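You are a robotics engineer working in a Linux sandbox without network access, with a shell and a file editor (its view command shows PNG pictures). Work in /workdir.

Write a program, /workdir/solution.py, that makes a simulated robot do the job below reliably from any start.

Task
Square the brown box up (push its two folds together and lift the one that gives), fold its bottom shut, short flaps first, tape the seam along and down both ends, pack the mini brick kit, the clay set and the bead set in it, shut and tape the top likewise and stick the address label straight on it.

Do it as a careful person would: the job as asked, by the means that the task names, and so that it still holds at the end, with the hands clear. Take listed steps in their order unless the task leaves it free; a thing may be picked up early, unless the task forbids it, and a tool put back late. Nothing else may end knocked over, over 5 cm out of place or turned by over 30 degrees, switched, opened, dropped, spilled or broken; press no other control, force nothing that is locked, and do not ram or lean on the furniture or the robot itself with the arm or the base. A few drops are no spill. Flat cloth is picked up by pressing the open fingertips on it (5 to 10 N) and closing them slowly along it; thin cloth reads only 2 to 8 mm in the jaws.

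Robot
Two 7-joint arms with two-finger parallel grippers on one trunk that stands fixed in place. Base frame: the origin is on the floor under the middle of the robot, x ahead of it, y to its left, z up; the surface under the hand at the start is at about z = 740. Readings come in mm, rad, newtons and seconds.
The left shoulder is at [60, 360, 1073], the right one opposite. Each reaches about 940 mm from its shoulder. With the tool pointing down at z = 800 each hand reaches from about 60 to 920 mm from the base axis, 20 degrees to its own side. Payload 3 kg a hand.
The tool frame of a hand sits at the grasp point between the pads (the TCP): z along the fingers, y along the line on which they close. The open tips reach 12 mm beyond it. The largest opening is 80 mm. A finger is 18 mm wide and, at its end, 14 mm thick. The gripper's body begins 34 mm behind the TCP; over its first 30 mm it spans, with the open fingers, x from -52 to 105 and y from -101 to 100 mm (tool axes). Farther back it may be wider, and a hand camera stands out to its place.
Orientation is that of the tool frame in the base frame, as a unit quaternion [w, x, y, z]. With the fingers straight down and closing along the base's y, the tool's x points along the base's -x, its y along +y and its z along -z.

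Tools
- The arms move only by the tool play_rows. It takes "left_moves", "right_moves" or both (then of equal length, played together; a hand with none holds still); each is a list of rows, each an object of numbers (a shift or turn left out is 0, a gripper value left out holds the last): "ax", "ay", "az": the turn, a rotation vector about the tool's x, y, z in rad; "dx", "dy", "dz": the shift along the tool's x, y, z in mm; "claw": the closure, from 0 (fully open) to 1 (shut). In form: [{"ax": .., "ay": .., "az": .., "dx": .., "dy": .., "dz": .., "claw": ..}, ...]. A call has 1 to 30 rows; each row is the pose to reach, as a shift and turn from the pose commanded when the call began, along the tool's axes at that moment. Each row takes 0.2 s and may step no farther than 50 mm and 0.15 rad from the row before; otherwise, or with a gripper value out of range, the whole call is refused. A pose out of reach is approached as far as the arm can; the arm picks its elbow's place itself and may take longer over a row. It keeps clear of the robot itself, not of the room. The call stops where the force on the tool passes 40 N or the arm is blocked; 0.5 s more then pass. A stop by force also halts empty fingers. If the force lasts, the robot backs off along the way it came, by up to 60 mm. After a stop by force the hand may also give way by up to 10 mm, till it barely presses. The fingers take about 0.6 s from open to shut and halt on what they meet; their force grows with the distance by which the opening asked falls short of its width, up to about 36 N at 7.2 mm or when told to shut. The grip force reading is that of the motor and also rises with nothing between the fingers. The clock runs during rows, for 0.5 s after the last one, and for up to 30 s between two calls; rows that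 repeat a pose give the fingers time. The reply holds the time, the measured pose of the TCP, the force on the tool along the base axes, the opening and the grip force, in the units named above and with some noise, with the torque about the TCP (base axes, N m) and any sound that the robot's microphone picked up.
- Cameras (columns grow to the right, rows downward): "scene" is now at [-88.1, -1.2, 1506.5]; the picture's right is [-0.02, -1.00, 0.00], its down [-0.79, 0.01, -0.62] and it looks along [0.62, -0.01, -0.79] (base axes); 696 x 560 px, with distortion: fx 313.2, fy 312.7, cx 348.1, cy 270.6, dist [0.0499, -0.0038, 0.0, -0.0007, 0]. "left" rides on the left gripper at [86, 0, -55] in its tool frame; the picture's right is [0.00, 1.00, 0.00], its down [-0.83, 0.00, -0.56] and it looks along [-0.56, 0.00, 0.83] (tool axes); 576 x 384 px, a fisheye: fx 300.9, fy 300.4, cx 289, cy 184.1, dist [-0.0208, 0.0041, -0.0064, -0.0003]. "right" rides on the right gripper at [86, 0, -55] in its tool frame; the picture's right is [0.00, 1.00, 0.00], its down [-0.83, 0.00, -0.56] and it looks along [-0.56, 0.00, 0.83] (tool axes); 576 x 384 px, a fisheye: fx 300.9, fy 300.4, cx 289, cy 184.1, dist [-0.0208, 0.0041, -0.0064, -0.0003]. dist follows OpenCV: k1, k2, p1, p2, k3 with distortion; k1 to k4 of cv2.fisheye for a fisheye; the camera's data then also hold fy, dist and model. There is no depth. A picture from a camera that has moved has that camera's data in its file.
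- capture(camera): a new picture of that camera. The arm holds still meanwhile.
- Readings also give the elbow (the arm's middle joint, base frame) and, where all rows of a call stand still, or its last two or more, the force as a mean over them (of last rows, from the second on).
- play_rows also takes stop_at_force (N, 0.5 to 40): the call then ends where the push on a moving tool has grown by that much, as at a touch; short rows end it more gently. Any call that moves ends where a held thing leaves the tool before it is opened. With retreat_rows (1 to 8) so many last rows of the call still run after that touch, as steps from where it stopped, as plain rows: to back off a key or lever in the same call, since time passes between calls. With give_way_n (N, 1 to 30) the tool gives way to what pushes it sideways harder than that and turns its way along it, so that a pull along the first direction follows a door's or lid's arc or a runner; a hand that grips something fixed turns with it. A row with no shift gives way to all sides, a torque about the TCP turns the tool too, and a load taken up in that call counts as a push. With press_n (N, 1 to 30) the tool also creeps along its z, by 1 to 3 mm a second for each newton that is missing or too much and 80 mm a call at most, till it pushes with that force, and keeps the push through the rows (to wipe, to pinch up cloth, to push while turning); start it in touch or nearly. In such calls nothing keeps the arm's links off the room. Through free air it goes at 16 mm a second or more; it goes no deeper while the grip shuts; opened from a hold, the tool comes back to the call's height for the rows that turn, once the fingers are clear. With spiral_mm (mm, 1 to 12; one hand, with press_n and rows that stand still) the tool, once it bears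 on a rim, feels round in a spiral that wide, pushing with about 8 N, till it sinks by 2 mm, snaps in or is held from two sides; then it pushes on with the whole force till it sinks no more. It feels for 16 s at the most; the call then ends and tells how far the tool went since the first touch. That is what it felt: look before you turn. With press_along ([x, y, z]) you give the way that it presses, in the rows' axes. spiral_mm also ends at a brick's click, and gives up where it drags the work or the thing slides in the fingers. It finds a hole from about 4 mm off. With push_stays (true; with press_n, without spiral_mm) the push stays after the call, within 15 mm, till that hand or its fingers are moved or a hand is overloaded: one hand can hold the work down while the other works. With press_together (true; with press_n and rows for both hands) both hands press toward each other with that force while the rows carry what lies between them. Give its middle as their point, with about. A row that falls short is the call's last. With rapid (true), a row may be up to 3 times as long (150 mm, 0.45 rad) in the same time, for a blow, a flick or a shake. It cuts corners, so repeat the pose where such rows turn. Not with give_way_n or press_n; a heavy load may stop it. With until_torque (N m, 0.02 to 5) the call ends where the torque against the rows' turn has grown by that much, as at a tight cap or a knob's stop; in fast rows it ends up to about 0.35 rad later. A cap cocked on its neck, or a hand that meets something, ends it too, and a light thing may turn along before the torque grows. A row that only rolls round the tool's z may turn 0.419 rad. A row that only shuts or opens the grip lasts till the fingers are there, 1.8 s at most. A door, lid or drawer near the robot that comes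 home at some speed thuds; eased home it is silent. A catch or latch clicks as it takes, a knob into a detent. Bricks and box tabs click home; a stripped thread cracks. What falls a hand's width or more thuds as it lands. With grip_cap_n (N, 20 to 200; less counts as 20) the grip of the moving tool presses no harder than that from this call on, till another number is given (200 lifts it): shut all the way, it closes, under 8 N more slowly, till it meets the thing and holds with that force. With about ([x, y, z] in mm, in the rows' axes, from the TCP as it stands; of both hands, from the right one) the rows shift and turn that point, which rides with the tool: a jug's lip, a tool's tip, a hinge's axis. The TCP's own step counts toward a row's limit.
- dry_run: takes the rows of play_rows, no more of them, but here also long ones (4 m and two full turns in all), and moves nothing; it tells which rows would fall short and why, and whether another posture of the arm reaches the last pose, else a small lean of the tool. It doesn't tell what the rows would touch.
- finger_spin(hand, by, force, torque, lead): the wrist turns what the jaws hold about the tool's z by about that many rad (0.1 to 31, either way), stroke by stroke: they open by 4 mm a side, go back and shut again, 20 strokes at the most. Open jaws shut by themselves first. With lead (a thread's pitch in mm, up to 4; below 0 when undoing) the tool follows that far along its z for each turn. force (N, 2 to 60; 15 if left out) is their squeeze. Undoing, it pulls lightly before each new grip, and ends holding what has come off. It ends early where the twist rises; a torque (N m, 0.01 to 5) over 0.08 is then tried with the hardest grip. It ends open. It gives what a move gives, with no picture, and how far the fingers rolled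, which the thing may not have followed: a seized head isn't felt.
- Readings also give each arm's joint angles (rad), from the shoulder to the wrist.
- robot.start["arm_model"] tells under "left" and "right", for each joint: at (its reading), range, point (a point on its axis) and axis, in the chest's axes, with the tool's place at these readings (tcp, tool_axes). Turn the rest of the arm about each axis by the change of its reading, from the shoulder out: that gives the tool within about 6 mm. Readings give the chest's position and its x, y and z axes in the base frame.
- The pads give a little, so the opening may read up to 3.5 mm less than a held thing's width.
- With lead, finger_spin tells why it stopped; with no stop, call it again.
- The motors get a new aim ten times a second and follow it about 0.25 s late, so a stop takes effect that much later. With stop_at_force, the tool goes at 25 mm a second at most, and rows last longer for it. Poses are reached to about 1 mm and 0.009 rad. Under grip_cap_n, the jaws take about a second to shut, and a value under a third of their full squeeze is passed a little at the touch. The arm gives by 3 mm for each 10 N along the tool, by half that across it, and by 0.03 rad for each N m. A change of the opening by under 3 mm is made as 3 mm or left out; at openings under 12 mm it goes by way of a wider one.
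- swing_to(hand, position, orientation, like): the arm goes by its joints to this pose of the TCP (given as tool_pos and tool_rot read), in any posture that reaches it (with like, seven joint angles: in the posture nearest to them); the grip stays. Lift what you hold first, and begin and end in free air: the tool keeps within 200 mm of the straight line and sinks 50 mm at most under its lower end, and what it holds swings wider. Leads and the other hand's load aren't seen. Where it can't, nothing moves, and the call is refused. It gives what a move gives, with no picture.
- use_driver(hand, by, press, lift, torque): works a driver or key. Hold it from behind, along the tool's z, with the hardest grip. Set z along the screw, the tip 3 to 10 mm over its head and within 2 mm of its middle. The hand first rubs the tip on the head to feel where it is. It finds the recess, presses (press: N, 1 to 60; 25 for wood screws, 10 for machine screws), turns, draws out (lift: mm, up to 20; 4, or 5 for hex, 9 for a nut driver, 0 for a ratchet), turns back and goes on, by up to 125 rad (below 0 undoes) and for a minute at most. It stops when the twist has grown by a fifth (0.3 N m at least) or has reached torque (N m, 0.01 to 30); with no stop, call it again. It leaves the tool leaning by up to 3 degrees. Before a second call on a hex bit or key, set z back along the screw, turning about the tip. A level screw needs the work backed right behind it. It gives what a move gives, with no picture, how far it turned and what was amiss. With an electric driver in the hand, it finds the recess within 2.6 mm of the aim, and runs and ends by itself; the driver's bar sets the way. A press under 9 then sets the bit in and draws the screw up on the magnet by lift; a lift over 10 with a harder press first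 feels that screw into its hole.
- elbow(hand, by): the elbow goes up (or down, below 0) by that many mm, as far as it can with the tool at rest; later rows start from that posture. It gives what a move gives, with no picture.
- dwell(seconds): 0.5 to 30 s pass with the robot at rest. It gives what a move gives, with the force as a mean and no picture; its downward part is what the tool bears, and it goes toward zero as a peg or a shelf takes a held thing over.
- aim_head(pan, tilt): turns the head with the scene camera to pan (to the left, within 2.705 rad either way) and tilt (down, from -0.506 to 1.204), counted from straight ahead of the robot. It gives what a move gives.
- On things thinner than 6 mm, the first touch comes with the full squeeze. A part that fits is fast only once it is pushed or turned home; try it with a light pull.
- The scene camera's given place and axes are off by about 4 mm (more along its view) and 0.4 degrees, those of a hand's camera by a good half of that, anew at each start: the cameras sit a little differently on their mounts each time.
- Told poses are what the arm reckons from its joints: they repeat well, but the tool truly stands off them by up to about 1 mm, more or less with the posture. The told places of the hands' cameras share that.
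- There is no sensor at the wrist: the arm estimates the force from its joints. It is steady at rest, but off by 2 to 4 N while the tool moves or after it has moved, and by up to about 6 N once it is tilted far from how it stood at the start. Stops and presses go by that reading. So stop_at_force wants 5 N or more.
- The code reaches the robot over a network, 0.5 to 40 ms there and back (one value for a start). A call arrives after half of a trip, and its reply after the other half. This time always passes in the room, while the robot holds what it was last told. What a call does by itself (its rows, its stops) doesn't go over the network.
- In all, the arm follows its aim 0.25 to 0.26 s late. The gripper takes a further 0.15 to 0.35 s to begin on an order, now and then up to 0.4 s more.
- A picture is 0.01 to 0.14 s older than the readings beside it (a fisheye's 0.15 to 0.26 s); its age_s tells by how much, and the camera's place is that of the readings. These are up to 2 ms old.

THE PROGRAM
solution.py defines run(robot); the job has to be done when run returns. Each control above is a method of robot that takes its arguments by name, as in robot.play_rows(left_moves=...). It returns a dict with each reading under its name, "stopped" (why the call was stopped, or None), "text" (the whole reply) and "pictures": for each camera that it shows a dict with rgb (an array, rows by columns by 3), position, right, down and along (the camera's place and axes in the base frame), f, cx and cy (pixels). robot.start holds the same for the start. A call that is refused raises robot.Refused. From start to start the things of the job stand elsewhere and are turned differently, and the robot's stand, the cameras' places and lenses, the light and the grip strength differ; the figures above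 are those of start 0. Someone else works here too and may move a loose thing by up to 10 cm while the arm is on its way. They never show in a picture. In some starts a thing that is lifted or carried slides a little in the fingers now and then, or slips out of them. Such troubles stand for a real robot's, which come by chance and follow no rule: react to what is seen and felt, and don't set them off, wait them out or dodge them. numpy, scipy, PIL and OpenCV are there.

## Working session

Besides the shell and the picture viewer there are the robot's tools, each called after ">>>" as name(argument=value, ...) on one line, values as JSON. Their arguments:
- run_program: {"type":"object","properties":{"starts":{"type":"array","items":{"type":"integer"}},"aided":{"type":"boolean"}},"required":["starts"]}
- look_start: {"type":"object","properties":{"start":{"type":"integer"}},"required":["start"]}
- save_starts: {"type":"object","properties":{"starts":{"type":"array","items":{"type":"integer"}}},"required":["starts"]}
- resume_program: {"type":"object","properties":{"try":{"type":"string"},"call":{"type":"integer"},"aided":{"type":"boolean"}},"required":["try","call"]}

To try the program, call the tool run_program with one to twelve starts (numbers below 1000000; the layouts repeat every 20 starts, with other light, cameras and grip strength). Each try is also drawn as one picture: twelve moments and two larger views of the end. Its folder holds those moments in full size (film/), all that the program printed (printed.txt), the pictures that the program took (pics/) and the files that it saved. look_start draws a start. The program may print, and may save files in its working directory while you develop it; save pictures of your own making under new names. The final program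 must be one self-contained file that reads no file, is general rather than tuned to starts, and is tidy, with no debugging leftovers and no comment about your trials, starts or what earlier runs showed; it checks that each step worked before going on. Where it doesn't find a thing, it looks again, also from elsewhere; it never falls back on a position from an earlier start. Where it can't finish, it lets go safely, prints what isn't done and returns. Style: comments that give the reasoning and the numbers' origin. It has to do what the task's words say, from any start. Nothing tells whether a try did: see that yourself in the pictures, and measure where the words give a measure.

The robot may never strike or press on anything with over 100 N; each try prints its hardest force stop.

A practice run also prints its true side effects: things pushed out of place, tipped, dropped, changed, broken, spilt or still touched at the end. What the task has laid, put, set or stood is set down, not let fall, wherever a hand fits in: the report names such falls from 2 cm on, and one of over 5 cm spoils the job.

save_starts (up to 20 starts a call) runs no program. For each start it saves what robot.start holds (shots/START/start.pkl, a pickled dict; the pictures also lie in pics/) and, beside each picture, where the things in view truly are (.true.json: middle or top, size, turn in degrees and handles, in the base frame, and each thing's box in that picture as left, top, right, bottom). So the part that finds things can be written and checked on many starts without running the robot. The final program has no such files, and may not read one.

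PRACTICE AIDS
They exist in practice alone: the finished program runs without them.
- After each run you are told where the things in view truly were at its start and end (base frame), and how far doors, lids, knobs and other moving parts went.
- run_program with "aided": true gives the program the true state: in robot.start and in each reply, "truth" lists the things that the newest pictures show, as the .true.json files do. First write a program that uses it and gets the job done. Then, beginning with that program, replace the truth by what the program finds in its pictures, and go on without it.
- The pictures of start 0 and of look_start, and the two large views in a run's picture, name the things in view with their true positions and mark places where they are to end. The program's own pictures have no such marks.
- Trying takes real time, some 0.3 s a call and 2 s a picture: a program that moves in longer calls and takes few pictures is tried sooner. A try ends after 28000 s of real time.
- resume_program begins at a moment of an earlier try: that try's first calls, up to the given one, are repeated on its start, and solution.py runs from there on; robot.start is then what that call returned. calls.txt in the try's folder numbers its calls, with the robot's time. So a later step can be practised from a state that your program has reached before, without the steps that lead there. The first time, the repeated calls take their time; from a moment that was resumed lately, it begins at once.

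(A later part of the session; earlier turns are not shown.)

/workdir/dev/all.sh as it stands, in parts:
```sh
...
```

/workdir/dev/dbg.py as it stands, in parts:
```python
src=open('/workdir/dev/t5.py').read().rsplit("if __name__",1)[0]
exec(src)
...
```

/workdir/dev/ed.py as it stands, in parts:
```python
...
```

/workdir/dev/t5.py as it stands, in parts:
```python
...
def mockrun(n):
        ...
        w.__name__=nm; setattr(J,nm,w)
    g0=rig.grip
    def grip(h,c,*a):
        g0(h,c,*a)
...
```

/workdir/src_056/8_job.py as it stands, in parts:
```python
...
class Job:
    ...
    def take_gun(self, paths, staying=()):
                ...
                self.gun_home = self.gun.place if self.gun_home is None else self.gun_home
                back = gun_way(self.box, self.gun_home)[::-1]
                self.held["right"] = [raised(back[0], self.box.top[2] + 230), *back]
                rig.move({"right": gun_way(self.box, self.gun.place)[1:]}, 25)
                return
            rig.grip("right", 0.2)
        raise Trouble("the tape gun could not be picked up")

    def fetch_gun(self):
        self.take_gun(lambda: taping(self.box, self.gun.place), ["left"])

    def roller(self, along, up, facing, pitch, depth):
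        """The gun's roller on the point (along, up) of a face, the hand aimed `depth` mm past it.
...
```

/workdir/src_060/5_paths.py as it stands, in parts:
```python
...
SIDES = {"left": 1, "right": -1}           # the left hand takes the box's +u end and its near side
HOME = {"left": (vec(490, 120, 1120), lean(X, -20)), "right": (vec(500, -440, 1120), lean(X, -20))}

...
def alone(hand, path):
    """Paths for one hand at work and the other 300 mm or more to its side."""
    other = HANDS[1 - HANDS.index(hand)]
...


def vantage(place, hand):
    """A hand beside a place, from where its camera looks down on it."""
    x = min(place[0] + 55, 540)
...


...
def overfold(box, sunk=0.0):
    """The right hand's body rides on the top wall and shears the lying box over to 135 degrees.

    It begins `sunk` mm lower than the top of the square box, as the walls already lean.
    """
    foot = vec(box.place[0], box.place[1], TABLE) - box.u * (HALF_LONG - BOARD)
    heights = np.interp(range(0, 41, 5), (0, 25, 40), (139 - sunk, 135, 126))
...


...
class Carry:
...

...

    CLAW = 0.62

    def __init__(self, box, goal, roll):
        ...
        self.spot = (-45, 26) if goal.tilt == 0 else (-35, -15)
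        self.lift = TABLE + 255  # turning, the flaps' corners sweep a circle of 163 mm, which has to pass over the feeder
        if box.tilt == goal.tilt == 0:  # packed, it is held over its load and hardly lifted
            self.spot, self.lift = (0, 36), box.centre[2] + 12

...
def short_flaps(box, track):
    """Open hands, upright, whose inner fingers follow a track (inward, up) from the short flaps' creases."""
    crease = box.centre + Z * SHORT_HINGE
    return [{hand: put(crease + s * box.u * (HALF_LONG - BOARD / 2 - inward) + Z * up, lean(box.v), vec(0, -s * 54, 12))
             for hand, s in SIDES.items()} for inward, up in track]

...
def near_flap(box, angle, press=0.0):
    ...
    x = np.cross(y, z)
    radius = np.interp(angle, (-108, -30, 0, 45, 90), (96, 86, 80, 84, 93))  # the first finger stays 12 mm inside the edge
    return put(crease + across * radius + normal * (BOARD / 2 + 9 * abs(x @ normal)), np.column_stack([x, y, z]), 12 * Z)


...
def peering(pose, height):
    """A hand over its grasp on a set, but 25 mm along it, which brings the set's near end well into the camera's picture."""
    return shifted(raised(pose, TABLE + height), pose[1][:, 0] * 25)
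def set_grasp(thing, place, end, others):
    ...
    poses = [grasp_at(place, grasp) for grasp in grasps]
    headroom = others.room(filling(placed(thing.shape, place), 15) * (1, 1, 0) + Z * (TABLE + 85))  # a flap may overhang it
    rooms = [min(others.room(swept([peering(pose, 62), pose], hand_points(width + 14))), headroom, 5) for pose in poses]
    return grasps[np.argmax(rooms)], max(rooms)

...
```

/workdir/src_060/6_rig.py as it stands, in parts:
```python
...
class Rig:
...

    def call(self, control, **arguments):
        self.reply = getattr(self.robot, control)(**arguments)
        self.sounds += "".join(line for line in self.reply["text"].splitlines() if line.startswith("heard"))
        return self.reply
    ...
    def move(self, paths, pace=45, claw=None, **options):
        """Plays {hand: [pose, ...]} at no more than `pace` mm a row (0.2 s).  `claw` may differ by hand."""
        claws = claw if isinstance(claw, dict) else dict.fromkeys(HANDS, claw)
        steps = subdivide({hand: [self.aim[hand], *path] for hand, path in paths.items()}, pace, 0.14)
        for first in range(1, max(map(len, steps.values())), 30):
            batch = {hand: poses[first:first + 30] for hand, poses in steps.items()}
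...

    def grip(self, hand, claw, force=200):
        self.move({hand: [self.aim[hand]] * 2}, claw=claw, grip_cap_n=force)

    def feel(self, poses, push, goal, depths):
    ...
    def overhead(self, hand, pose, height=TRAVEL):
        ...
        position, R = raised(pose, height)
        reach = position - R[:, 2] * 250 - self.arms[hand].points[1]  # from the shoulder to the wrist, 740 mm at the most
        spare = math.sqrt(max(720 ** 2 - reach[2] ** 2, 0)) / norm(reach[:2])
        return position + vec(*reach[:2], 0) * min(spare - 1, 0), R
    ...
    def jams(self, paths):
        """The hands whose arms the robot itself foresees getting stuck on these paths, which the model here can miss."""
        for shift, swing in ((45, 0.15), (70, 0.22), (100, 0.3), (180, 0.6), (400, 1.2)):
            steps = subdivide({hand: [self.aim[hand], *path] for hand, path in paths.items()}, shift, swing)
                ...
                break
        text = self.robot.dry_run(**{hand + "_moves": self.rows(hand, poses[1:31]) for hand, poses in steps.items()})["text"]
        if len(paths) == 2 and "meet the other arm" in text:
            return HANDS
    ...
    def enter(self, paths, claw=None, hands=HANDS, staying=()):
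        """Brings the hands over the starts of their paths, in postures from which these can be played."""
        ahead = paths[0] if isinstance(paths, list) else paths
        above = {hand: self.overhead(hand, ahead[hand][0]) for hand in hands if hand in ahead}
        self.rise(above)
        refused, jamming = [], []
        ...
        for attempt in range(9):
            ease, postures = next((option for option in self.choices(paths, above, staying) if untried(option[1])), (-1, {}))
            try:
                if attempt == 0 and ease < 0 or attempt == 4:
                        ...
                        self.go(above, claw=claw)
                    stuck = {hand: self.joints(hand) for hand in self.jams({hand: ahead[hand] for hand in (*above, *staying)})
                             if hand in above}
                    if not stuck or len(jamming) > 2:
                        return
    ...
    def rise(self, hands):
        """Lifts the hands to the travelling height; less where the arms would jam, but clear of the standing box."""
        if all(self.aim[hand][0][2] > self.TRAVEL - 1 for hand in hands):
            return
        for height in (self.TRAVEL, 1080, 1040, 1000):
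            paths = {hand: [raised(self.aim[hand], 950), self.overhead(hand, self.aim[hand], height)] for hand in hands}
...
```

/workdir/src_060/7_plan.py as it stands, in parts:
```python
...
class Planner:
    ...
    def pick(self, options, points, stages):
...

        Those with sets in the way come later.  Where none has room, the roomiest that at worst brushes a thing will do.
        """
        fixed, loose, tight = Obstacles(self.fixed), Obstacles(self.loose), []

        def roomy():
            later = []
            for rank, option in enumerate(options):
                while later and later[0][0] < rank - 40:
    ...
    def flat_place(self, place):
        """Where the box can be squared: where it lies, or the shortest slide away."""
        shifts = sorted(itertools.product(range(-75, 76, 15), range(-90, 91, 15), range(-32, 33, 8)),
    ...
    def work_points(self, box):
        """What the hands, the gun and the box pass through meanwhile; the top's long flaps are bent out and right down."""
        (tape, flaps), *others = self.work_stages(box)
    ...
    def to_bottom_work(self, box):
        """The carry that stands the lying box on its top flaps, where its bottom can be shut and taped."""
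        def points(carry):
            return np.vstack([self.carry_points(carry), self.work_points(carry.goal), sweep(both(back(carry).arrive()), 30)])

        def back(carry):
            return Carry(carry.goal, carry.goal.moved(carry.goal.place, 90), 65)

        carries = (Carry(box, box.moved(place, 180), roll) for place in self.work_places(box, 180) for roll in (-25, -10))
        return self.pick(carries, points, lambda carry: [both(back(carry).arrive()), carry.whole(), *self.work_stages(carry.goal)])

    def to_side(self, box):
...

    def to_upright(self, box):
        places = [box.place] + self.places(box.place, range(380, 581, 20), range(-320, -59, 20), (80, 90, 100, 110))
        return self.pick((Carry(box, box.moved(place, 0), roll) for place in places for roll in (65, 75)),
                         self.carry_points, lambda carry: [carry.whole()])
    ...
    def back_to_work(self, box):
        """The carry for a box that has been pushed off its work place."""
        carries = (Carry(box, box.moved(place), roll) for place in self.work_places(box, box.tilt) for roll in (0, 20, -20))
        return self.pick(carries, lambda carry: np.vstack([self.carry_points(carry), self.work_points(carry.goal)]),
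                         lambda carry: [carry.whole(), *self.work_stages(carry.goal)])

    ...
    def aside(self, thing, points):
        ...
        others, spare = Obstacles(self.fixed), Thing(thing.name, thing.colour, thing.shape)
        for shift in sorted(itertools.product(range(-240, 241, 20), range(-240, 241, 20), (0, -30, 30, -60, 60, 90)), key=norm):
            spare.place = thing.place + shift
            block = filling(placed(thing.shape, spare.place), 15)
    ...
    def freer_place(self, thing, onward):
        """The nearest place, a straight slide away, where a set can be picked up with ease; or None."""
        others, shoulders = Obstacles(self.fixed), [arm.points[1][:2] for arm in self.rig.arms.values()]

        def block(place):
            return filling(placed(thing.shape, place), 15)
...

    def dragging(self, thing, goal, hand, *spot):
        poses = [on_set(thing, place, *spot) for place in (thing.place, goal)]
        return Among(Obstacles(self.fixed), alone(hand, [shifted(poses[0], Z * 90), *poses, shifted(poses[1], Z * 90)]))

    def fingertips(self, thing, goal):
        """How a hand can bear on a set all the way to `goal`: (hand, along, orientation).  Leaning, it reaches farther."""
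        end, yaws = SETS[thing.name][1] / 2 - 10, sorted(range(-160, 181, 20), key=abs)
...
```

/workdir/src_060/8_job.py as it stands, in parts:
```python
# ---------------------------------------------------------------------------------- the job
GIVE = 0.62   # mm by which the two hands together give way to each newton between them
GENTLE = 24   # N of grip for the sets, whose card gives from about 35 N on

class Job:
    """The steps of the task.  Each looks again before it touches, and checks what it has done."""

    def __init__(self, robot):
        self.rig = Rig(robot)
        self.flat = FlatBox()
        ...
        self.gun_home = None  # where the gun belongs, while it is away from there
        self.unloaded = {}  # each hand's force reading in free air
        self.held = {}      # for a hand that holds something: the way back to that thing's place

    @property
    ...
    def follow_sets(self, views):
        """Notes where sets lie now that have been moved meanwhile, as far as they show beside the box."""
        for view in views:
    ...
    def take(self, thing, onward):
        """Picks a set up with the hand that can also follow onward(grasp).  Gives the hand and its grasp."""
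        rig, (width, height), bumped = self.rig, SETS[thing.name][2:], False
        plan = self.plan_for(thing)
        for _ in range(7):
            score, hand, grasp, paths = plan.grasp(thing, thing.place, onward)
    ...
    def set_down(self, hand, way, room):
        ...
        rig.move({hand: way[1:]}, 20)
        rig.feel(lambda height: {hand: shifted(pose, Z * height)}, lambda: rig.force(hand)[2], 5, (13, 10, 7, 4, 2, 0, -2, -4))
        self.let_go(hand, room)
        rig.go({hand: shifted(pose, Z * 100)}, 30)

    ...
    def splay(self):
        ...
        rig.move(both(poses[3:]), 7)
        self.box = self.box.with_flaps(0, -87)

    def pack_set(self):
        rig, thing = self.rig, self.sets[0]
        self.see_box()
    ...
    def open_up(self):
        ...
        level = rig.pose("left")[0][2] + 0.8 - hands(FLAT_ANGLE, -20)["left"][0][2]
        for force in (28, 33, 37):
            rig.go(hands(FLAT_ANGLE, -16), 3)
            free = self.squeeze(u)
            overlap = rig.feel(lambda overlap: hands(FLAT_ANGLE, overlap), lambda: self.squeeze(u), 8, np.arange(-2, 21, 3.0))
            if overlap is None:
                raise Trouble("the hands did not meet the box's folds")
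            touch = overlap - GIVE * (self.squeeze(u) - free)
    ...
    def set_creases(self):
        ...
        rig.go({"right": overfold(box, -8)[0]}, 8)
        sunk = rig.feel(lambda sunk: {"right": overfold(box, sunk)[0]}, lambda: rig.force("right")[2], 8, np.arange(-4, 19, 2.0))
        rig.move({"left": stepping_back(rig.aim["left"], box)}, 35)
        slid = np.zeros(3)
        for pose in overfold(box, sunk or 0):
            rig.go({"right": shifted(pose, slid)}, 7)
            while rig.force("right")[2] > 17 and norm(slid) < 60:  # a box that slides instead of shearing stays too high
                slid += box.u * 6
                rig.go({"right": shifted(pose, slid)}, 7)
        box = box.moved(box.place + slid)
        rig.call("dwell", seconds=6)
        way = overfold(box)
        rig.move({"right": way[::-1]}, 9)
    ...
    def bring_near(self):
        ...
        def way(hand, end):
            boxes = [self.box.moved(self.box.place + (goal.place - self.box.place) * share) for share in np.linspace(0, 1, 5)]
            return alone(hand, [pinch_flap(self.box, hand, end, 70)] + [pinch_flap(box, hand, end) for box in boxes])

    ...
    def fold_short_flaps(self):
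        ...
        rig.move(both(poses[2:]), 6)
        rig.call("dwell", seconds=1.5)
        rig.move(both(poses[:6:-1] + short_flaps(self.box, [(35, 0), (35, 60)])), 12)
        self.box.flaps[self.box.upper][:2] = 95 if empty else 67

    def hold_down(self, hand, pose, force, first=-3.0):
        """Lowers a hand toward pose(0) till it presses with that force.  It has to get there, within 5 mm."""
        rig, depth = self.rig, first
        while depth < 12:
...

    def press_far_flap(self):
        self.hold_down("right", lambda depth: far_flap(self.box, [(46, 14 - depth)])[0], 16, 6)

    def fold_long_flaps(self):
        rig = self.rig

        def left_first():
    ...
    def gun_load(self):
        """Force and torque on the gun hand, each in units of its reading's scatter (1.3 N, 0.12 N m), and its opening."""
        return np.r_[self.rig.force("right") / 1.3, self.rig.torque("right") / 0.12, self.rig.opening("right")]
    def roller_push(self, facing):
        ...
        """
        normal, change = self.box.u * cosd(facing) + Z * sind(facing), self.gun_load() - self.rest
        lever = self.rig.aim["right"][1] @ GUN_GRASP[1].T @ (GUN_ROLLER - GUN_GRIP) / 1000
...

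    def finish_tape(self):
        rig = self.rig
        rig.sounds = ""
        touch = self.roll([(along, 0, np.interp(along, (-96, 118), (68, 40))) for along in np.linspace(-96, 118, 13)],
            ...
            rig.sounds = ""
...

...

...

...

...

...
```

```bash
cd /workdir; PYTHONPATH=dev python - <<'E'
from ed import *
# ---------------- 5
sub(5,'''HOME = {"left"''','''# Hands for looking: leaning back by 20 degrees, their cameras (34 degrees off the fingers) look nearly straight down.
HOME = {"left"''')
sub(5,'''    """Paths for one hand at work and the other 300 mm or more to its side."""''','''    """Paths for one hand at work and the other 300 mm or more to its side (a gripper is 200 mm wide)."""''')
sub(5,'''    """A hand beside a place, from where its camera looks down on it."""''','''    """A hand beside a place, its camera looking down on it.  Past x = 540 the hand turns instead of reaching out."""''')
sub(5,'''    """The right hand's body rides on the top wall and shears the lying box over to 135 degrees.

    It begins `sunk` mm lower than the top of the square box, as the walls already lean.
''','''    """The right hand's body rides on the top wall and shears the lying box over to 135 degrees.

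    The walls' creases give back a third of the way from flat, which leaves them square.  The hand begins
    `sunk` mm lower than the top of the square box, as the walls already lean.
''')
sub(5,'''    CLAW = 0.62
''','''    CLAW = 0.62  # the fingertips 30 mm apart, so that the box cannot swivel between the hands
''')
sub(5,'''        self.lift = TABLE + 255  # turning, the flaps' corners sweep a circle of 163 mm, which has to pass over the feeder
''','''        self.lift = TABLE + 255  # the flaps' corners sweep a circle of 163 mm, which has to pass over the feeder
''')
sub(5,'''    """Open hands, upright, whose inner fingers follow a track (inward, up) from the short flaps' creases."""''','''    """Open hands, upright, whose inner fingers follow a track (inward, up) from the short flaps' creases.

    A finger's back is 54 mm from the open hand's middle.
    """''')
sub(5,'''    radius = np.interp(angle, (-108, -30, 0, 45, 90), (96, 86, 80, 84, 93))  # the first finger stays 12 mm inside the edge
    return put(crease + across * radius + normal * (BOARD / 2 + 9 * abs(x @ normal)), np.column_stack([x, y, z]), 12 * Z)
''','''    radius = np.interp(angle, (-108, -30, 0, 45, 90), (96, 86, 80, 84, 93))  # keeps one finger 12 mm inside the edge
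    point = crease + across * radius + normal * (BOARD / 2 + 9 * abs(x @ normal))
    return put(point, np.column_stack([x, y, z]), 12 * Z)
''')
sub(5,'''    """A hand over its grasp on a set, but 25 mm along it, which brings the set's near end well into the camera's picture."""''','''    """A hand over its grasp on a set, but 25 mm along it, which brings the set's near end into the camera's view."""''')
sub(5,'''    headroom = others.room(filling(placed(thing.shape, place), 15) * (1, 1, 0) + Z * (TABLE + 85))  # a flap may overhang it
    rooms = [min(others.room(swept([peering(pose, 62), pose], hand_points(width + 14))), headroom, 5) for pose in poses]
''','''    above = filling(placed(thing.shape, place), 15) * (1, 1, 0) + Z * (TABLE + 85)  # where a splayed flap would be
    rooms = [min(others.room(np.vstack([swept([peering(pose, 62), pose], hand_points(width + 14)), above])), 5)
             for pose in poses]
''')
# ---------------- 6
sub(6,'''    def call(self, control, **arguments):
''','''    def call(self, control, **arguments):
        """Works a control, and keeps its readings and what was heard."""
''')
sub(6,'''        """Plays {hand: [pose, ...]} at no more than `pace` mm a row (0.2 s).  `claw` may differ by hand."""''','''        """Plays {hand: [pose, ...]} at no more than `pace` mm a row (0.2 s).  `claw` may differ by hand.

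        The robot takes 30 rows a call, of up to 50 mm and 0.15 rad.  After a stop it aims at where it is.
        """''')
sub(6,'''    def grip(self, hand, claw, force=200):
''','''    def grip(self, hand, claw, force=200):
        """Moves only the fingers; a `force` of 200 is the robot's word for no cap."""
''')
sub(6,'''        reach = position - R[:, 2] * 250 - self.arms[hand].points[1]  # from the shoulder to the wrist, 740 mm at the most
''','''        reach = position - R[:, 2] * 250 - self.arms[hand].points[1]  # from shoulder to wrist, 740 mm at the most
''')
sub(6,'''        """The hands whose arms the robot itself foresees getting stuck on these paths, which the model here can miss."""
''','''        """The hands whose arms the robot itself foresees getting stuck on these paths; the model here can miss that.

        A dry run takes 30 rows, so the steps are as short as that allows.
        """
''')
sub(6,'''        text = self.robot.dry_run(**{hand + "_moves": self.rows(hand, poses[1:31]) for hand, poses in steps.items()})["text"]
''','''        moves = {hand + "_moves": self.rows(hand, poses[1:31]) for hand, poses in steps.items()}
        text = self.robot.dry_run(**moves)["text"]
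''')
sub(6,'''        """Brings the hands over the starts of their paths, in postures from which these can be played."""''','''        """Brings the hands over the starts of their paths, in postures from which these can be played.

        The robot may refuse a swing or foresee a jam; then the next best postures are taken.
        """''')
sub(6,'''            ease, postures = next((option for option in self.choices(paths, above, staying) if untried(option[1])), (-1, {}))
''','''            options = (option for option in self.choices(paths, above, staying) if untried(option[1]))
            ease, postures = next(options, (-1, {}))
''')
sub(6,'''                    stuck = {hand: self.joints(hand) for hand in self.jams({hand: ahead[hand] for hand in (*above, *staying)})
                             if hand in above}
''','''                    jammed = self.jams({hand: ahead[hand] for hand in (*above, *staying)})
                    stuck = {hand: self.joints(hand) for hand in jammed if hand in above}
''')
sub(6,'''        """Lifts the hands to the travelling height; less where the arms would jam, but clear of the standing box."""''','''        """Lifts the hands to the travelling height; less where the arms would jam, but clear of the standing box.

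        Up to z = 950, over all else, they go straight up.
        """''')
# ---------------- 7
sub(7,'''        Those with sets in the way come later.  Where none has room, the roomiest that at worst brushes a thing will do.
''','''        Those with sets in the way come 40 ranks later, as a set can be moved.  Where none has room, the roomiest
        that at worst brushes a thing will do.
''')
sub(7,'''        def roomy():
''','''        def roomy():
            """The options that have room, in order; the others are noted as tight."""
''')
sub(7,'''        """Where the box can be squared: where it lies, or the shortest slide away."""''','''        """Where the box can be squared: where it lies, or the shortest slide away that keeps its walls on the table."""''')
sub(7,'''        """What the hands, the gun and the box pass through meanwhile; the top's long flaps are bent out and right down."""''','''        """What the hands, the gun and the box pass through meanwhile.  Splaying bends the long flaps right down."""''')
sub(7,'''        def points(carry):
            return np.vstack([self.carry_points(carry), self.work_points(carry.goal), sweep(both(back(carry).arrive()), 30)])

        def back(carry):
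            return Carry(carry.goal, carry.goal.moved(carry.goal.place, 90), 65)

        carries = (Carry(box, box.moved(place, 180), roll) for place in self.work_places(box, 180) for roll in (-25, -10))
        return self.pick(carries, points, lambda carry: [both(back(carry).arrive()), carry.whole(), *self.work_stages(carry.goal)])
''','''        def next_hold(carry):
            return both(Carry(carry.goal, carry.goal.moved(carry.goal.place, 90), 65).arrive())

        def points(carry):
            return np.vstack([self.carry_points(carry), self.work_points(carry.goal), sweep(next_hold(carry), 30)])

        goals = (box.moved(place, 180) for place in self.work_places(box, 180))
        return self.pick((Carry(box, goal, roll) for goal in goals for roll in (-25, -10)), points,
                         lambda carry: [next_hold(carry), carry.whole(), *self.work_stages(carry.goal)])
''')
sub(7,'''    def to_upright(self, box):
''','''    def to_upright(self, box):
        """The carry that stands it on its taped bottom, on the spot if there is room."""
''')
sub(7,'''        carries = (Carry(box, box.moved(place), roll) for place in self.work_places(box, box.tilt) for roll in (0, 20, -20))
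        return self.pick(carries, lambda carry: np.vstack([self.carry_points(carry), self.work_points(carry.goal)]),
''','''        goals = (box.moved(place) for place in self.work_places(box, box.tilt))
        return self.pick((Carry(box, goal, roll) for goal in goals for roll in (0, 20, -20)),
                         lambda carry: np.vstack([self.carry_points(carry), self.work_points(carry.goal)]),
''')
sub(7,'''        for shift in sorted(itertools.product(range(-240, 241, 20), range(-240, 241, 20), (0, -30, 30, -60, 60, 90)), key=norm):
''','''        steps = range(-240, 241, 20)
        for shift in sorted(itertools.product(steps, steps, (0, -30, 30, -60, 60, 90)), key=norm):
''')
sub(7,'''        """The nearest place, a straight slide away, where a set can be picked up with ease; or None."""''','''        """The nearest place, a straight slide away, where a set can be picked up with ease; or None.

        A hand that points down reaches 780 mm from its shoulder.
        """''')
sub(7,'''    def dragging(self, thing, goal, hand, *spot):
''','''    def dragging(self, thing, goal, hand, *spot):
        """A hand's way down onto a set, along with it and up again."""
''')
sub(7,'''        """How a hand can bear on a set all the way to `goal`: (hand, along, orientation).  Leaning, it reaches farther."""''','''        """How a hand can bear on a set all the way to `goal`: (hand, along, orientation).  Leaning adds reach."""''')
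# ---------------- 8
sub(8,'''GIVE = 0.62   # mm by which the two hands together give way to each newton between them
''','''GIVE = 0.62   # mm by which the two hands together give way to each newton between them (each arm 0.3)
''')
sub(8,'''    """The steps of the task.  Each looks again before it touches, and checks what it has done."""''','''    """The steps of the task.  Each looks again before it touches, and checks what it has done.

    The force readings are off by 2 to 4 N, so a touch counts from 5 N on.
    """''')
sub(8,'''        self.unloaded = {}  # each hand's force reading in free air
        self.held = {}      # for a hand that holds something: the way back to that thing's place
''','''        self.gun_rest = None  # the gun hand's load while the roller is free
        self.touch = 0.0      # how far past a face's planned place the roller meets it
        self.seam_taped = False
        self.unloaded = {}    # each hand's force reading in free air
        self.held = {}        # for a hand that holds something: the way back to that thing's place
''')
sub(8,'self.rest','self.gun_rest',0)
sub(8,'''        """Notes where sets lie now that have been moved meanwhile, as far as they show beside the box."""''','''        """Notes where sets lie that have been moved meanwhile (by 10 cm at the most), if they show beside the box."""''')
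sub(8,'''        """Picks a set up with the hand that can also follow onward(grasp).  Gives the hand and its grasp."""''','''        """Picks a set up with the hand that can also follow onward(grasp).  Gives the hand and its grasp.

        The fingers open only 7 mm a side wider than the set, as its neighbours may lie close.
        """''')
sub(8,'''        rig.feel(lambda height: {hand: shifted(pose, Z * height)}, lambda: rig.force(hand)[2], 5, (13, 10, 7, 4, 2, 0, -2, -4))
''','''        rig.feel(lambda height: {hand: shifted(pose, Z * height)}, lambda: rig.force(hand)[2], 5,
                 (13, 10, 7, 4, 2, 0, -2, -4))
''')
sub(8,'''        self.box = self.box.with_flaps(0, -87)

    def pack_set(self):
''','''        self.see_box(self.box.with_flaps(0, -87), self.box)  # bent to 145 degrees, they spring back to about level
        if not self.box.splayed:
            raise Trouble("the long flaps have not stayed out")

    def pack_set(self):
        """Lowers the next set into the box till it or the gripper's body is borne, and looks that it lies there."""
''')
sub(8,'''            overlap = rig.feel(lambda overlap: hands(FLAT_ANGLE, overlap), lambda: self.squeeze(u), 8, np.arange(-2, 21, 3.0))
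''','''            overlap = rig.feel(lambda overlap: hands(FLAT_ANGLE, overlap), lambda: self.squeeze(u), 8,
                               np.arange(-2, 21, 3.0))
''')
sub(8,'''        for force in (28, 33, 37):
''','''        for force in (28, 33, 37):  # the robot stops at 40 N
''')
sub(8,'''        sunk = rig.feel(lambda sunk: {"right": overfold(box, sunk)[0]}, lambda: rig.force("right")[2], 8, np.arange(-4, 19, 2.0))
''','''        sunk = rig.feel(lambda sunk: {"right": overfold(box, sunk)[0]}, lambda: rig.force("right")[2], 8,
                        np.arange(-4, 19, 2.0))
''')
sub(8,'''            while rig.force("right")[2] > 17 and norm(slid) < 60:  # a box that slides instead of shearing stays too high
''','''            # Shearing takes about 10 N.  A box that slides instead stays too high, and the hand has to catch up.
            while rig.force("right")[2] > 17 and norm(slid) < 60:
''')
sub(8,'''        rig.call("dwell", seconds=6)
''','''        rig.call("dwell", seconds=9)  # card takes a set with time
''')
sub(8,'''            boxes = [self.box.moved(self.box.place + (goal.place - self.box.place) * share) for share in np.linspace(0, 1, 5)]
''','''            boxes = [self.box.moved(place) for place in np.linspace(self.box.place, goal.place, 5)]
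''')
sub(8,'''        rig.call("dwell", seconds=1.5)
        rig.move(both(poses[:6:-1] + short_flaps(self.box, [(35, 0), (35, 60)])), 12)
        self.box.flaps[self.box.upper][:2] = 95 if empty else 67
''','''        rig.call("dwell", seconds=1.5)
        pressing = {hand: rig.force(hand) for hand in HANDS}
        rig.move(both(poses[:6:-1] + short_flaps(self.box, [(35, 0), (35, 60)])), 12)
        if min(norm(pressing[hand] - rig.force(hand)) for hand in HANDS) < 3:  # a folded flap pushes back with 8 N
            raise Trouble("a short flap was not felt under the fingers")
        self.box.flaps[self.box.upper][:2] = 95 if empty else 67  # what is left of 165 and 120 degrees
''')
sub(8,'''    def press_far_flap(self):
''','''    def press_far_flap(self):
        """It lies on the short flaps, and the three creases together push back with about 12 N."""
''')
sub(8,'''    def fold_long_flaps(self):
''','''    def fold_long_flaps(self):
        """Folds the far flap and then the near one.  The left hand stays on them, as they would spring up."""
''')
sub(8,'''        """Force and torque on the gun hand, each in units of its reading's scatter (1.3 N, 0.12 N m), and its opening."""''','''        """The gun hand's force and torque, in units of their readings' scatter (1.3 N, 0.12 N m), and its opening."""''')
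sub(8,'''    def finish_tape(self):
''','''    def finish_tape(self):
        """Lays the tape along the seam, round the corner and down the last end."""
''')
sub(8,'''            self.touch = self.roll([(HALF_LONG, up, LAST_PITCH) for up in np.linspace(-20, -LEG, 4)], 180, touch + 1, force)
''','''            self.touch = self.roll([(HALF_LONG, up, LAST_PITCH) for up in np.linspace(-20, -LEG, 4)],
                                   180, touch + 1, force)
''')
sub(8,'''            self.take_gun(lambda: alone("right", gun_way(self.box, self.gun.place) + gun_way(self.box, self.gun_home)[::-1]))
        if "right" in self.held:
            self.check_grip("right", self.gun)
            self.put_back("right", 42)
        self.gun.place = self.gun_home
        self.gun_home = None
''','''            back = gun_way(self.box, self.gun_home)[::-1]
            self.take_gun(lambda: alone("right", gun_way(self.box, self.gun.place) + back))
        if "right" in self.held:
            self.check_grip("right", self.gun)
            self.put_back("right", 42)
            self.gun.place = self.gun_home
            self.still_there(self.gun, "right")
            if apart(self.gun.place, self.gun_home) > 40:  # the task allows 5 cm
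                raise Trouble("the tape gun is not in its place")
        self.gun.place, self.gun_home = self.gun_home, None
''')
sub(8,'''    def stick_label(self):
''','''    def stick_label(self):
        """Lays the label on the near flap; the fingers open only 8 mm, which is enough to slip off it."""
''')
sub(8,'''                rig.move({hand: [raised(rig.aim[hand], box.top[2] + 20)]
                          + [on_label(box, end, along, height) for height in (8, 4, 2, 0, -depth / 2, -depth, -depth)]}, 12)
''','''                dab = [on_label(box, end, along, height) for height in (8, 4, 2, 0, -depth / 2, -depth, -depth)]
                rig.move({hand: [raised(rig.aim[hand], box.top[2] + 20), *dab]}, 12)
''')
sub(8,'''    def check_label(self):
''','''    def check_label(self):
        """Measures the label against the box: on its flap, and within 5 degrees of the seam."""
''')
sub(8,'''        """Puts back what a hand holds, while the other keeps still; then lifts the hands off the work and opens them."""''','''        """Puts back what a hand holds while the other keeps still; then lifts the hands and opens them."""''')
sub(8,'''    def work(self):
''','''    def work(self):
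        """Does the stages in turn, each up to three times, and says what is left undone."""
''')
E
python dev/build.py final; python dev/lint.py; awk 'length>120{print FILENAME":"FNR": "$0}' src/*.py; grep -hE "set_creases" runs/060_start8[0-4]/log.txt | cut -c1-110 | head -20;  grep -hE "hold_down|press_far" runs/060_start80/log.txt | cut -c1-150 | head -12
```

```text
09:28:05
no doc ['__init__', '__init__', '__init__', '__init__']
long [] 2465
== 3 set_creases (call 36, 37s)
  #37 38s set_creases R[ 468 -425  887] F[ 1 -3  1] w48.1 box[ 470 -318 747] y-90 w100 b0,-0,0,0 t0,-0,0,0 
  #50 50s set_creases L[ 471  -46 1025] F[2 0 1] w48.1 T[ 0.2  0.3 -0.5] R[ 469 -422  864] F[0 2 7] w48.1 box[
  #51 50s set_creases R[ 469 -422  864] F[0 2 7] w48.1 
  #52 51s set_creases R[ 469 -411  864] F[0 0 1] w48.1 box[ 470 -321 742] y-90 w112 b0,-0,0,0 t0,-0,0,0 
  #53 52s set_creases R[ 469 -399  867] F[0 0 0] w48.1 box[ 470 -317 742] y-90 w114 b0,-0,0,0 t0,-0,0,0 
  #54 53s set_creases R[ 469 -386  870] F[0 0 0] w48.1 box[ 469 -311 742] y-91 w116 b0,-0,0,0 t0,-0,0,0 
  #55 54s set_creases R[ 469 -373  873] F[0 0 1] w48.1 box[ 469 -305 742] y-91 w118 b0,-0,0,0 t0,-0,0,0 
  #56 55s set_creases R[ 470 -361  876] F[0 1 2] w48.1 box[ 470 -301 742] y-90 w120 b0,-0,0,0 t0,-0,0,0 
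  #57 56s set_creases R[ 470 -348  872] F[0 1 2] w48.1 box[ 469 -301 742] y-91 w126 b0,-0,0,0 t0,-0,0,0 
  #58 57s set_creases R[ 470 -336  870] F[0 1 2] w48.1 box[ 469 -301 742] y-91 w130 b0,-0,0,0 t0,-0,0,0 
  #59 58s set_creases R[ 470 -323  867] F[1 1 1] w48.1 box[ 469 -301 742] y-91 w135 b0,-0,0,0 t0,-0,0,0 
  #60 64s set_creases dwell box[ 469 -301 742] y-91 w135 b0,-0,0,0 t-0,-0,0,0 
  #61 68s set_creases R[ 469 -424  880] F[1 2 0] w48.1 box[ 469 -301 742] y-90 w95 b0,0,0,0 t-0,0,0,0 
  #62 70s set_creases R[ 469 -454 1009] F[ 0  0 -1] w48.1 box[ 470 -301 742] y-90 w92 b-0,0,0,0 t-0,0,0,0 
== 3 set_creases (call 35, 35s)
  #36 36s set_creases R[ 469 -372  887] F[ 1 -3  0] w48.0 box[ 470 -264 752] y-90 w98 b0,-0,0,0 t0,-0,0,0 
  #48 47s set_creases L[ 470    7 1026] F[ 0  0 -1] w48.0 R[ 470 -371  866] F[-1  1  7] w48.0 box[ 470 -268 74
  #49 47s set_creases R[ 470 -370  866] F[-1  1  7] w48.0 
  #50 48s set_creases R[ 469 -359  866] F[-1  1  0] w48.0 box[ 470 -268 742] y-90 w111 b0,-0,0,0 t0,-0,0,0 
  #125 148s hold_down R[ 468 -254  943] F[ 1 -3 14] w24.5 box[ 358 -149 876] y-110 w90 b93,94,90,47 t-0,0,5,-0 
  #126 149s hold_down R[ 468 -254  943] F[ 1 -3 18] w24.5 box[ 358 -149 876] y-110 w90 b93,94,90,46 t-0,0,6,-0 
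  #128 151s hold_down L[ 416 -225  950] F[-1  0  6] w80.0 T[ 0.2  0.5 -0.2] R[ 468 -254  943] F[ 1 -2 18] w24.5 box[ 358 -149 876] y-110 w90 b93,94,90
  #129 152s hold_down L[ 416 -226  947] F[0 1 6] w80.0 T[ 0.3  0.5 -0.1] R[ 468 -254  943] F[ 1 -3 18] w24.5 box[ 358 -149 876] y-110 w90 b93,94,90,87
  #130 153s hold_down L[ 416 -226  945] F[ 0 -1  6] w80.0 T[0.2 0.5 0.1] R[ 468 -254  943] F[ 0 -2 18] w24.5 box[ 358 -149 876] y-110 w90 b93,94,90,89
  #131 154s hold_down L[ 416 -226  944] F[0 1 8] w80.0 T[ 0.3  0.5 -0. ] R[ 468 -254  943] F[ 1 -3 18] w24.5 box[ 358 -149 876] y-110 w90 b93,94,90,90
  #132 154s hold_down L[ 416 -226  943] F[-1  0 11] w80.0 T[0.5 0.4 0. ] R[ 468 -254  943] F[ 1 -2 18] w24.5 
  #133 155s hold_down L[ 416 -226  943] F[-2  0 14] w80.0 T[0.5 0.4 0. ] R[ 468 -254  943] F[ 1 -2 17] w24.5 
  #134 156s hold_down L[ 416 -226  943] F[ 0  0 15] w80.0 T[0.4 0.4 0. ] R[ 468 -254  943] F[ 1 -2 17] w24.5 
  #135 156s hold_down L[ 416 -226  943] F[ 0  0 17] w80.0 T[0.5 0.4 0. ] R[ 468 -254  943] F[ 2 -3 17] w24.5 
  #137 159s hold_down L[ 417 -226  943] F[ 0  0 19] w80.0 T[0.5 0.3 0. ] 
  #138 159s hold_down L[ 417 -226  943] F[ 0  0 19] w80.0 T[ 0.5  0.3 -0. ] 
```

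```bash
cd /workdir; PYTHONPATH=dev python - <<'E'
from ed import *
sub(8,'Shearing takes about 10 N.','Shearing takes under 8 N.')
sub(8,'"""It lies on the short flaps, and the three creases together push back with about 12 N."""','"""It lies on the short flaps, and takes about 12 N to hold all three down."""')
sub(8,'''                except (Trouble, self.rig.robot.Refused) as trouble:
''','''                except Exception as trouble:  # whatever it is, the hands have to let go safely
''')
s=open('/workdir/dev/t5.py').read()
s=s.replace("    g0=rig.grip\n","    fo=rig.force; rig.force=lambda h: fo(h)+(vec(0,0,8) if sys._getframe(1).f_code.co_name=='fold_short_flaps' and 'pressing' not in sys._getframe(1).f_locals else 0)\n    g0=rig.grip\n")
open('/workdir/dev/t5.py','w').write(s)
E
bash dev/all.sh > /tmp/all.txt 2>&1; diff <(sed 's/|.*//' /tmp/all.txt) <(sed 's/|.*//' /tmp/all_before.txt); wc -l /tmp/all.txt /tmp/all_before.txt
```

```text
  20 /tmp/all.txt
  20 /tmp/all_before.txt
  40 total
```

```bash
cd /workdir; python dev/build.py final; cp solution.py final_061.py; cp -r src src_061; grep -n "open(\|pickle\|truth" solution.py; tail -5 solution.py
```

```text
09:32:34
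        print("The box is packed, taped and labelled.")


def run(robot):
    Job(robot).work()
```

>>> run_program(starts=[100,101,102,103,104,105,106,107,108,109,110,111])

```text
start 100: the program ran to its end; ended at 930 s after 792 calls; force stops 1, the hardest at 40 N; side effects: none; picture: runs/061_start100/film.png
truly, at the start (base frame, mm): brown box middle [470.0, -155.0, 742.0], turned -90.0 degrees; mini brick kit middle [347.0, 144.0, 760.0], turned 100.0 degrees; brown box inside top [425.0, -155.0, 828.0], turned -90.0 degrees; clay set middle [611.0, 2.0, 760.0], turned -175.0 degrees; bead set middle [677.0, -171.0, 757.0], turned 130.0 degrees; address label middle [570.0, 120.0, 815.0], turned -90.0 degrees; brown box back top flap middle [564.0, -325.0, 752.0], turned to 0.0 degrees (shut 90.0, open 0.0); brown box back wall middle [470.0, -325.0, 752.0], turned to 178.0 degrees (shut 90.0, open 0.0); brown box back bottom flap middle [376.0, -325.0, 752.0], turned to 0.0 degrees (shut 90.0, open 0.0); label feeder middle [596.0, 120.0, 777.0], turned -90.0 degrees; red tape gun middle [479.0, -596.0, 769.0], turned 10.0 degrees; brown box front top flap middle [564.0, -155.0, 742.0], turned to 0.0 degrees (shut 90.0, open 0.0); brown box left top flap middle [560.0, -120.0, 749.0], turned to 0.0 degrees (shut 90.0, open 0.0); brown box left wall middle [470.0, -120.0, 749.0], turned to 2.0 degrees (shut 90.0, open 0.0); brown box front bottom flap middle [376.0, -155.0, 742.0], turned to 0.0 degrees (shut 90.0, open 0.0); brown box left bottom flap middle [380.0, -120.0, 749.0], turned to 0.0 degrees (shut 90.0, open 0.0)
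truly, at the end (base frame, mm): brown box middle [507.0, -179.0, 792.0], turned -112.0 degrees; address label middle [383.0, -142.0, 845.0], turned 160.0 degrees; brown box left top flap middle [455.0, -76.0, 839.0], turned to 89.9 degrees (shut 90.0, open 0.0); brown box right top flap middle [396.0, -222.0, 839.0], turned to 89.9 degrees (shut 90.0, open 0.0); brown box left wall middle [470.0, -35.0, 792.0], turned to 88.8 degrees (shut 90.0, open 0.0); brown box front top flap middle [466.0, -163.0, 843.0], turned to 90.2 degrees (shut 90.0, open 0.0); label feeder middle [596.0, 120.0, 777.0], turned -90.0 degrees; brown box right wall middle [380.0, -262.0, 792.0], turned to 88.8 degrees (shut 90.0, open 0.0); brown box back top flap middle [384.0, -134.0, 843.0], turned to 90.2 degrees (shut 90.0, open 0.0); red tape gun middle [477.0, -591.0, 769.0], turned 10.0 degrees; brown box back wall middle [344.0, -118.0, 792.0], turned to 91.2 degrees (shut 90.0, open 0.0)
truly, parts that move: brown box back top flap turns from 90 (shut) to 0 (open) degrees: 0 at the start, -82.8 to 90.3 on the way, 90.2 at the end; brown box back wall turns from 90 (shut) to 0 (open) degrees: 178 at the start, 45.2 to 178 on the way, 91.2 at the end; brown box back bottom flap turns from 90 (shut) to 0 (open) degrees: 0 at the start, 0 to 90.5 on the way, 90 at the end; brown box front top flap turns from 90 (shut) to 0 (open) degrees: 0 at the start, -81.2 to 90.5 on the way, 90.2 at the end; brown box left top flap turns from 90 (shut) to 0 (open) degrees: 0 at the start, 0 to 122 on the way, 89.9 at the end; brown box left wall turns from 90 (shut) to 0 (open) degrees: 2 at the start, 2 to 134.8 on the way, 88.8 at the end; brown box front bottom flap turns from 90 (shut) to 0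 (open) degrees: 0 at the start, 0 to 90.5 on the way, 90 at the end; brown box left bottom flap turns from 90 (shut) to 0 (open) degrees: 0 at the start, 0 to 163.7 on the way, 89.7 at the end
Could not open its top wide: stopped in row 3 (left hand): the force on the tool passed its limit at 40 N (the readings are from after the stop); the commanded pose is now the measured one.
Could not pack the bead set: the bead set is not seen in the box.
The box is packed, taped and labelled.

start 101: the program ran to its end; ended at 934 s after 758 calls; force stops 0; side effects: none; picture: runs/061_start101/film.png
truly, at the start (base frame, mm): brown box middle [470.0, -105.0, 742.0], turned -90.0 degrees; mini brick kit middle [340.0, 155.0, 760.0], turned -90.0 degrees; brown box inside top [425.0, -105.0, 828.0], turned -90.0 degrees; clay set middle [461.0, 236.0, 760.0], turned 102.0 degrees; bead set middle [687.0, -248.0, 757.0], turned -170.0 degrees; address label middle [570.0, 170.0, 815.0], turned -90.0 degrees; label feeder middle [596.0, 170.0, 777.0], turned -90.0 degrees; brown box back top flap middle [564.0, -275.0, 752.0], turned to 0.0 degrees (shut 90.0, open 0.0); brown box back wall middle [470.0, -275.0, 752.0], turned to 178.0 degrees (shut 90.0, open 0.0); brown box back bottom flap middle [376.0, -275.0, 752.0], turned to 0.0 degrees (shut 90.0, open 0.0); red tape gun middle [479.0, -546.0, 769.0], turned 10.0 degrees; brown box front top flap middle [564.0, -105.0, 742.0], turned to 0.0 degrees (shut 90.0, open 0.0); brown box left top flap middle [560.0, -70.0, 749.0], turned to 0.0 degrees (shut 90.0, open 0.0); box leaflet middle [869.0, -210.0, 873.0], turned -90.0 degrees; brown box left wall middle [470.0, -70.0, 749.0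], turned to 2.0 degrees (shut 90.0, open 0.0); brown box front bottom flap middle [376.0, -105.0, 742.0], turned to 0.0 degrees (shut 90.0, open 0.0)
truly, at the end (base frame, mm): brown box middle [509.0, -177.0, 792.0], turned -111.0 degrees; address label middle [385.0, -134.0, 845.0], turned 159.0 degrees; brown box left top flap middle [457.0, -75.0, 839.0], turned to 89.9 degrees (shut 90.0, open 0.0); brown box right top flap middle [398.0, -220.0, 839.0], turned to 89.9 degrees (shut 90.0, open 0.0); brown box left wall middle [472.0, -34.0, 792.0], turned to 88.2 degrees (shut 90.0, open 0.0); brown box front top flap middle [469.0, -161.0, 843.0], turned to 90.2 degrees (shut 90.0, open 0.0); brown box right wall middle [383.0, -261.0, 792.0], turned to 88.2 degrees (shut 90.0, open 0.0); brown box back top flap middle [386.0, -134.0, 843.0], turned to 90.2 degrees (shut 90.0, open 0.0); label feeder middle [596.0, 170.0, 777.0], turned -90.0 degrees; red tape gun middle [478.0, -545.0, 769.0], turned 11.0 degrees; brown box back wall middle [346.0, -118.0, 792.0], turned to 91.8 degrees (shut 90.0, open 0.0)
truly, parts that move: brown box back top flap turns from 90 (shut) to 0 (open) degrees: 0 at the start, -82.8 to 90.3 on the way, 90.2 at the end; brown box back wall turns from 90 (shut) to 0 (open) degrees: 178 at the start, 45.1 to 178 on the way, 91.8 at the end; brown box back bottom flap turns from 90 (shut) to 0 (open) degrees: 0 at the start, 0 to 90.4 on the way, 90 at the end; brown box front top flap turns from 90 (shut) to 0 (open) degrees: 0 at the start, -82 to 90.4 on the way, 90.2 at the end; brown box left top flap turns from 90 (shut) to 0 (open) degrees: 0 at the start, 0 to 121.1 on the way, 89.9 at the end; brown box left wall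 turns from 90 (shut) to 0 (open) degrees: 2 at the start, 2 to 134.9 on the way, 88.2 at the end; brown box front bottom flap turns from 90 (shut) to 0 (open) degrees: 0 at the start, 0 to 90.4 on the way, 90 at the end; brown box left bottom flap turns from 90 (shut) to 0 (open) degrees: 0 at the start, 0 to 163.8 on the way, 89.7 at the end
Could not pack the clay set: the clay set is not seen in the box.
The box is packed, taped and labelled.

start 102: the program ran to its end; ended at 970 s after 807 calls; force stops 0; side effects: none; picture: runs/061_start102/film.png
truly, at the start (base frame, mm): brown box middle [465.0, -77.0, 742.0], turned -67.0 degrees; mini brick kit middle [387.0, 266.0, 760.0], turned -78.0 degrees; brown box inside top [424.0, -95.0, 828.0], turned -67.0 degrees; clay set middle [476.0, 158.0, 760.0], turned 91.0 degrees; bead set middle [718.0, -201.0, 757.0], turned 91.0 degrees; address label middle [573.0, 281.0, 815.0], turned -93.0 degrees; brown box back wall middle [531.0, -234.0, 752.0], turned to 178.0 degrees (shut 90.0, open 0.0); brown box back bottom flap middle [444.0, -270.0, 752.0], turned to 0.0 degrees (shut 90.0, open 0.0); label feeder middle [599.0, 280.0, 777.0], turned -93.0 degrees; brown box back top flap middle [617.0, -198.0, 752.0], turned to 0.0 degrees (shut 90.0, open 0.0); brown box front bottom flap middle [378.0, -114.0, 742.0], turned to 0.0 degrees (shut 90.0, open 0.0); brown box left wall middle [451.0, -45.0, 749.0], turned to 2.0 degrees (shut 90.0, open 0.0); brown box left bottom flap middle [369.0, -80.0, 749.0], turned to 0.0 degrees (shut 90.0, open 0.0); red tape gun middle [535.0, -435.0, 769.0], turned 13.0 degrees; brown box front top flap middle [552.0, -41.0, 742.0],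 turned to 0.0 degrees (shut 90.0, open 0.0); brown box left top flap middle [534.0, -10.0, 749.0], turned to 0.0 degrees (shut 90.0, open 0.0)
truly, at the end (base frame, mm): brown box middle [512.0, -179.0, 792.0], turned -112.0 degrees; address label middle [389.0, -142.0, 845.0], turned 158.0 degrees; brown box left top flap middle [461.0, -75.0, 839.0], turned to 89.9 degrees (shut 90.0, open 0.0); brown box right top flap middle [400.0, -220.0, 839.0], turned to 89.9 degrees (shut 90.0, open 0.0); brown box left wall middle [477.0, -35.0, 792.0], turned to 88.8 degrees (shut 90.0, open 0.0); brown box front top flap middle [472.0, -163.0, 843.0], turned to 90.2 degrees (shut 90.0, open 0.0); red tape gun middle [539.0, -433.0, 769.0], turned 13.0 degrees; brown box back top flap middle [390.0, -133.0, 843.0], turned to 90.2 degrees (shut 90.0, open 0.0); brown box right wall middle [385.0, -261.0, 792.0], turned to 88.8 degrees (shut 90.0, open 0.0); brown box back wall middle [350.0, -117.0, 792.0], turned to 91.2 degrees (shut 90.0, open 0.0); label feeder middle [599.0, 280.0, 777.0], turned -93.0 degrees
truly, parts that move: brown box back wall turns from 90 (shut) to 0 (open) degrees: 178 at the start, 45.1 to 178 on the way, 91.2 at the end; brown box back bottom flap turns from 90 (shut) to 0 (open) degrees: 0 at the start, 0 to 90.5 on the way, 90 at the end; brown box back top flap turns from 90 (shut) to 0 (open) degrees: 0 at the start, -82.7 to 90.3 on the way, 90.2 at the end; brown box front bottom flap turns from 90 (shut) to 0 (open) degrees: 0 at the start, 0 to 90.4 on the way, 90 at the end; brown box left wall turns from 90 (shut) to 0 (open) degrees: 2 at the start, 2 to 134.9 on the way, 88.8 at the end; brown box left bottom flap turns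 from 90 (shut) to 0 (open) degrees: 0 at the start, 0 to 162.8 on the way, 89.7 at the end; brown box front top flap turns from 90 (shut) to 0 (open) degrees: 0 at the start, -81.5 to 90.5 on the way, 90.2 at the end; brown box left top flap turns from 90 (shut) to 0 (open) degrees: 0 at the start, 0 to 117.3 on the way, 89.9 at the end
Could not pack the clay set: the clay set is not seen in the box.
Could not pack the bead set: the bead set is not seen in the box.
The box is packed, taped and labelled.

start 103: the program ran to its end; ended at 871 s after 688 calls; force stops 0; side effects: none; picture: runs/061_start103/film.png
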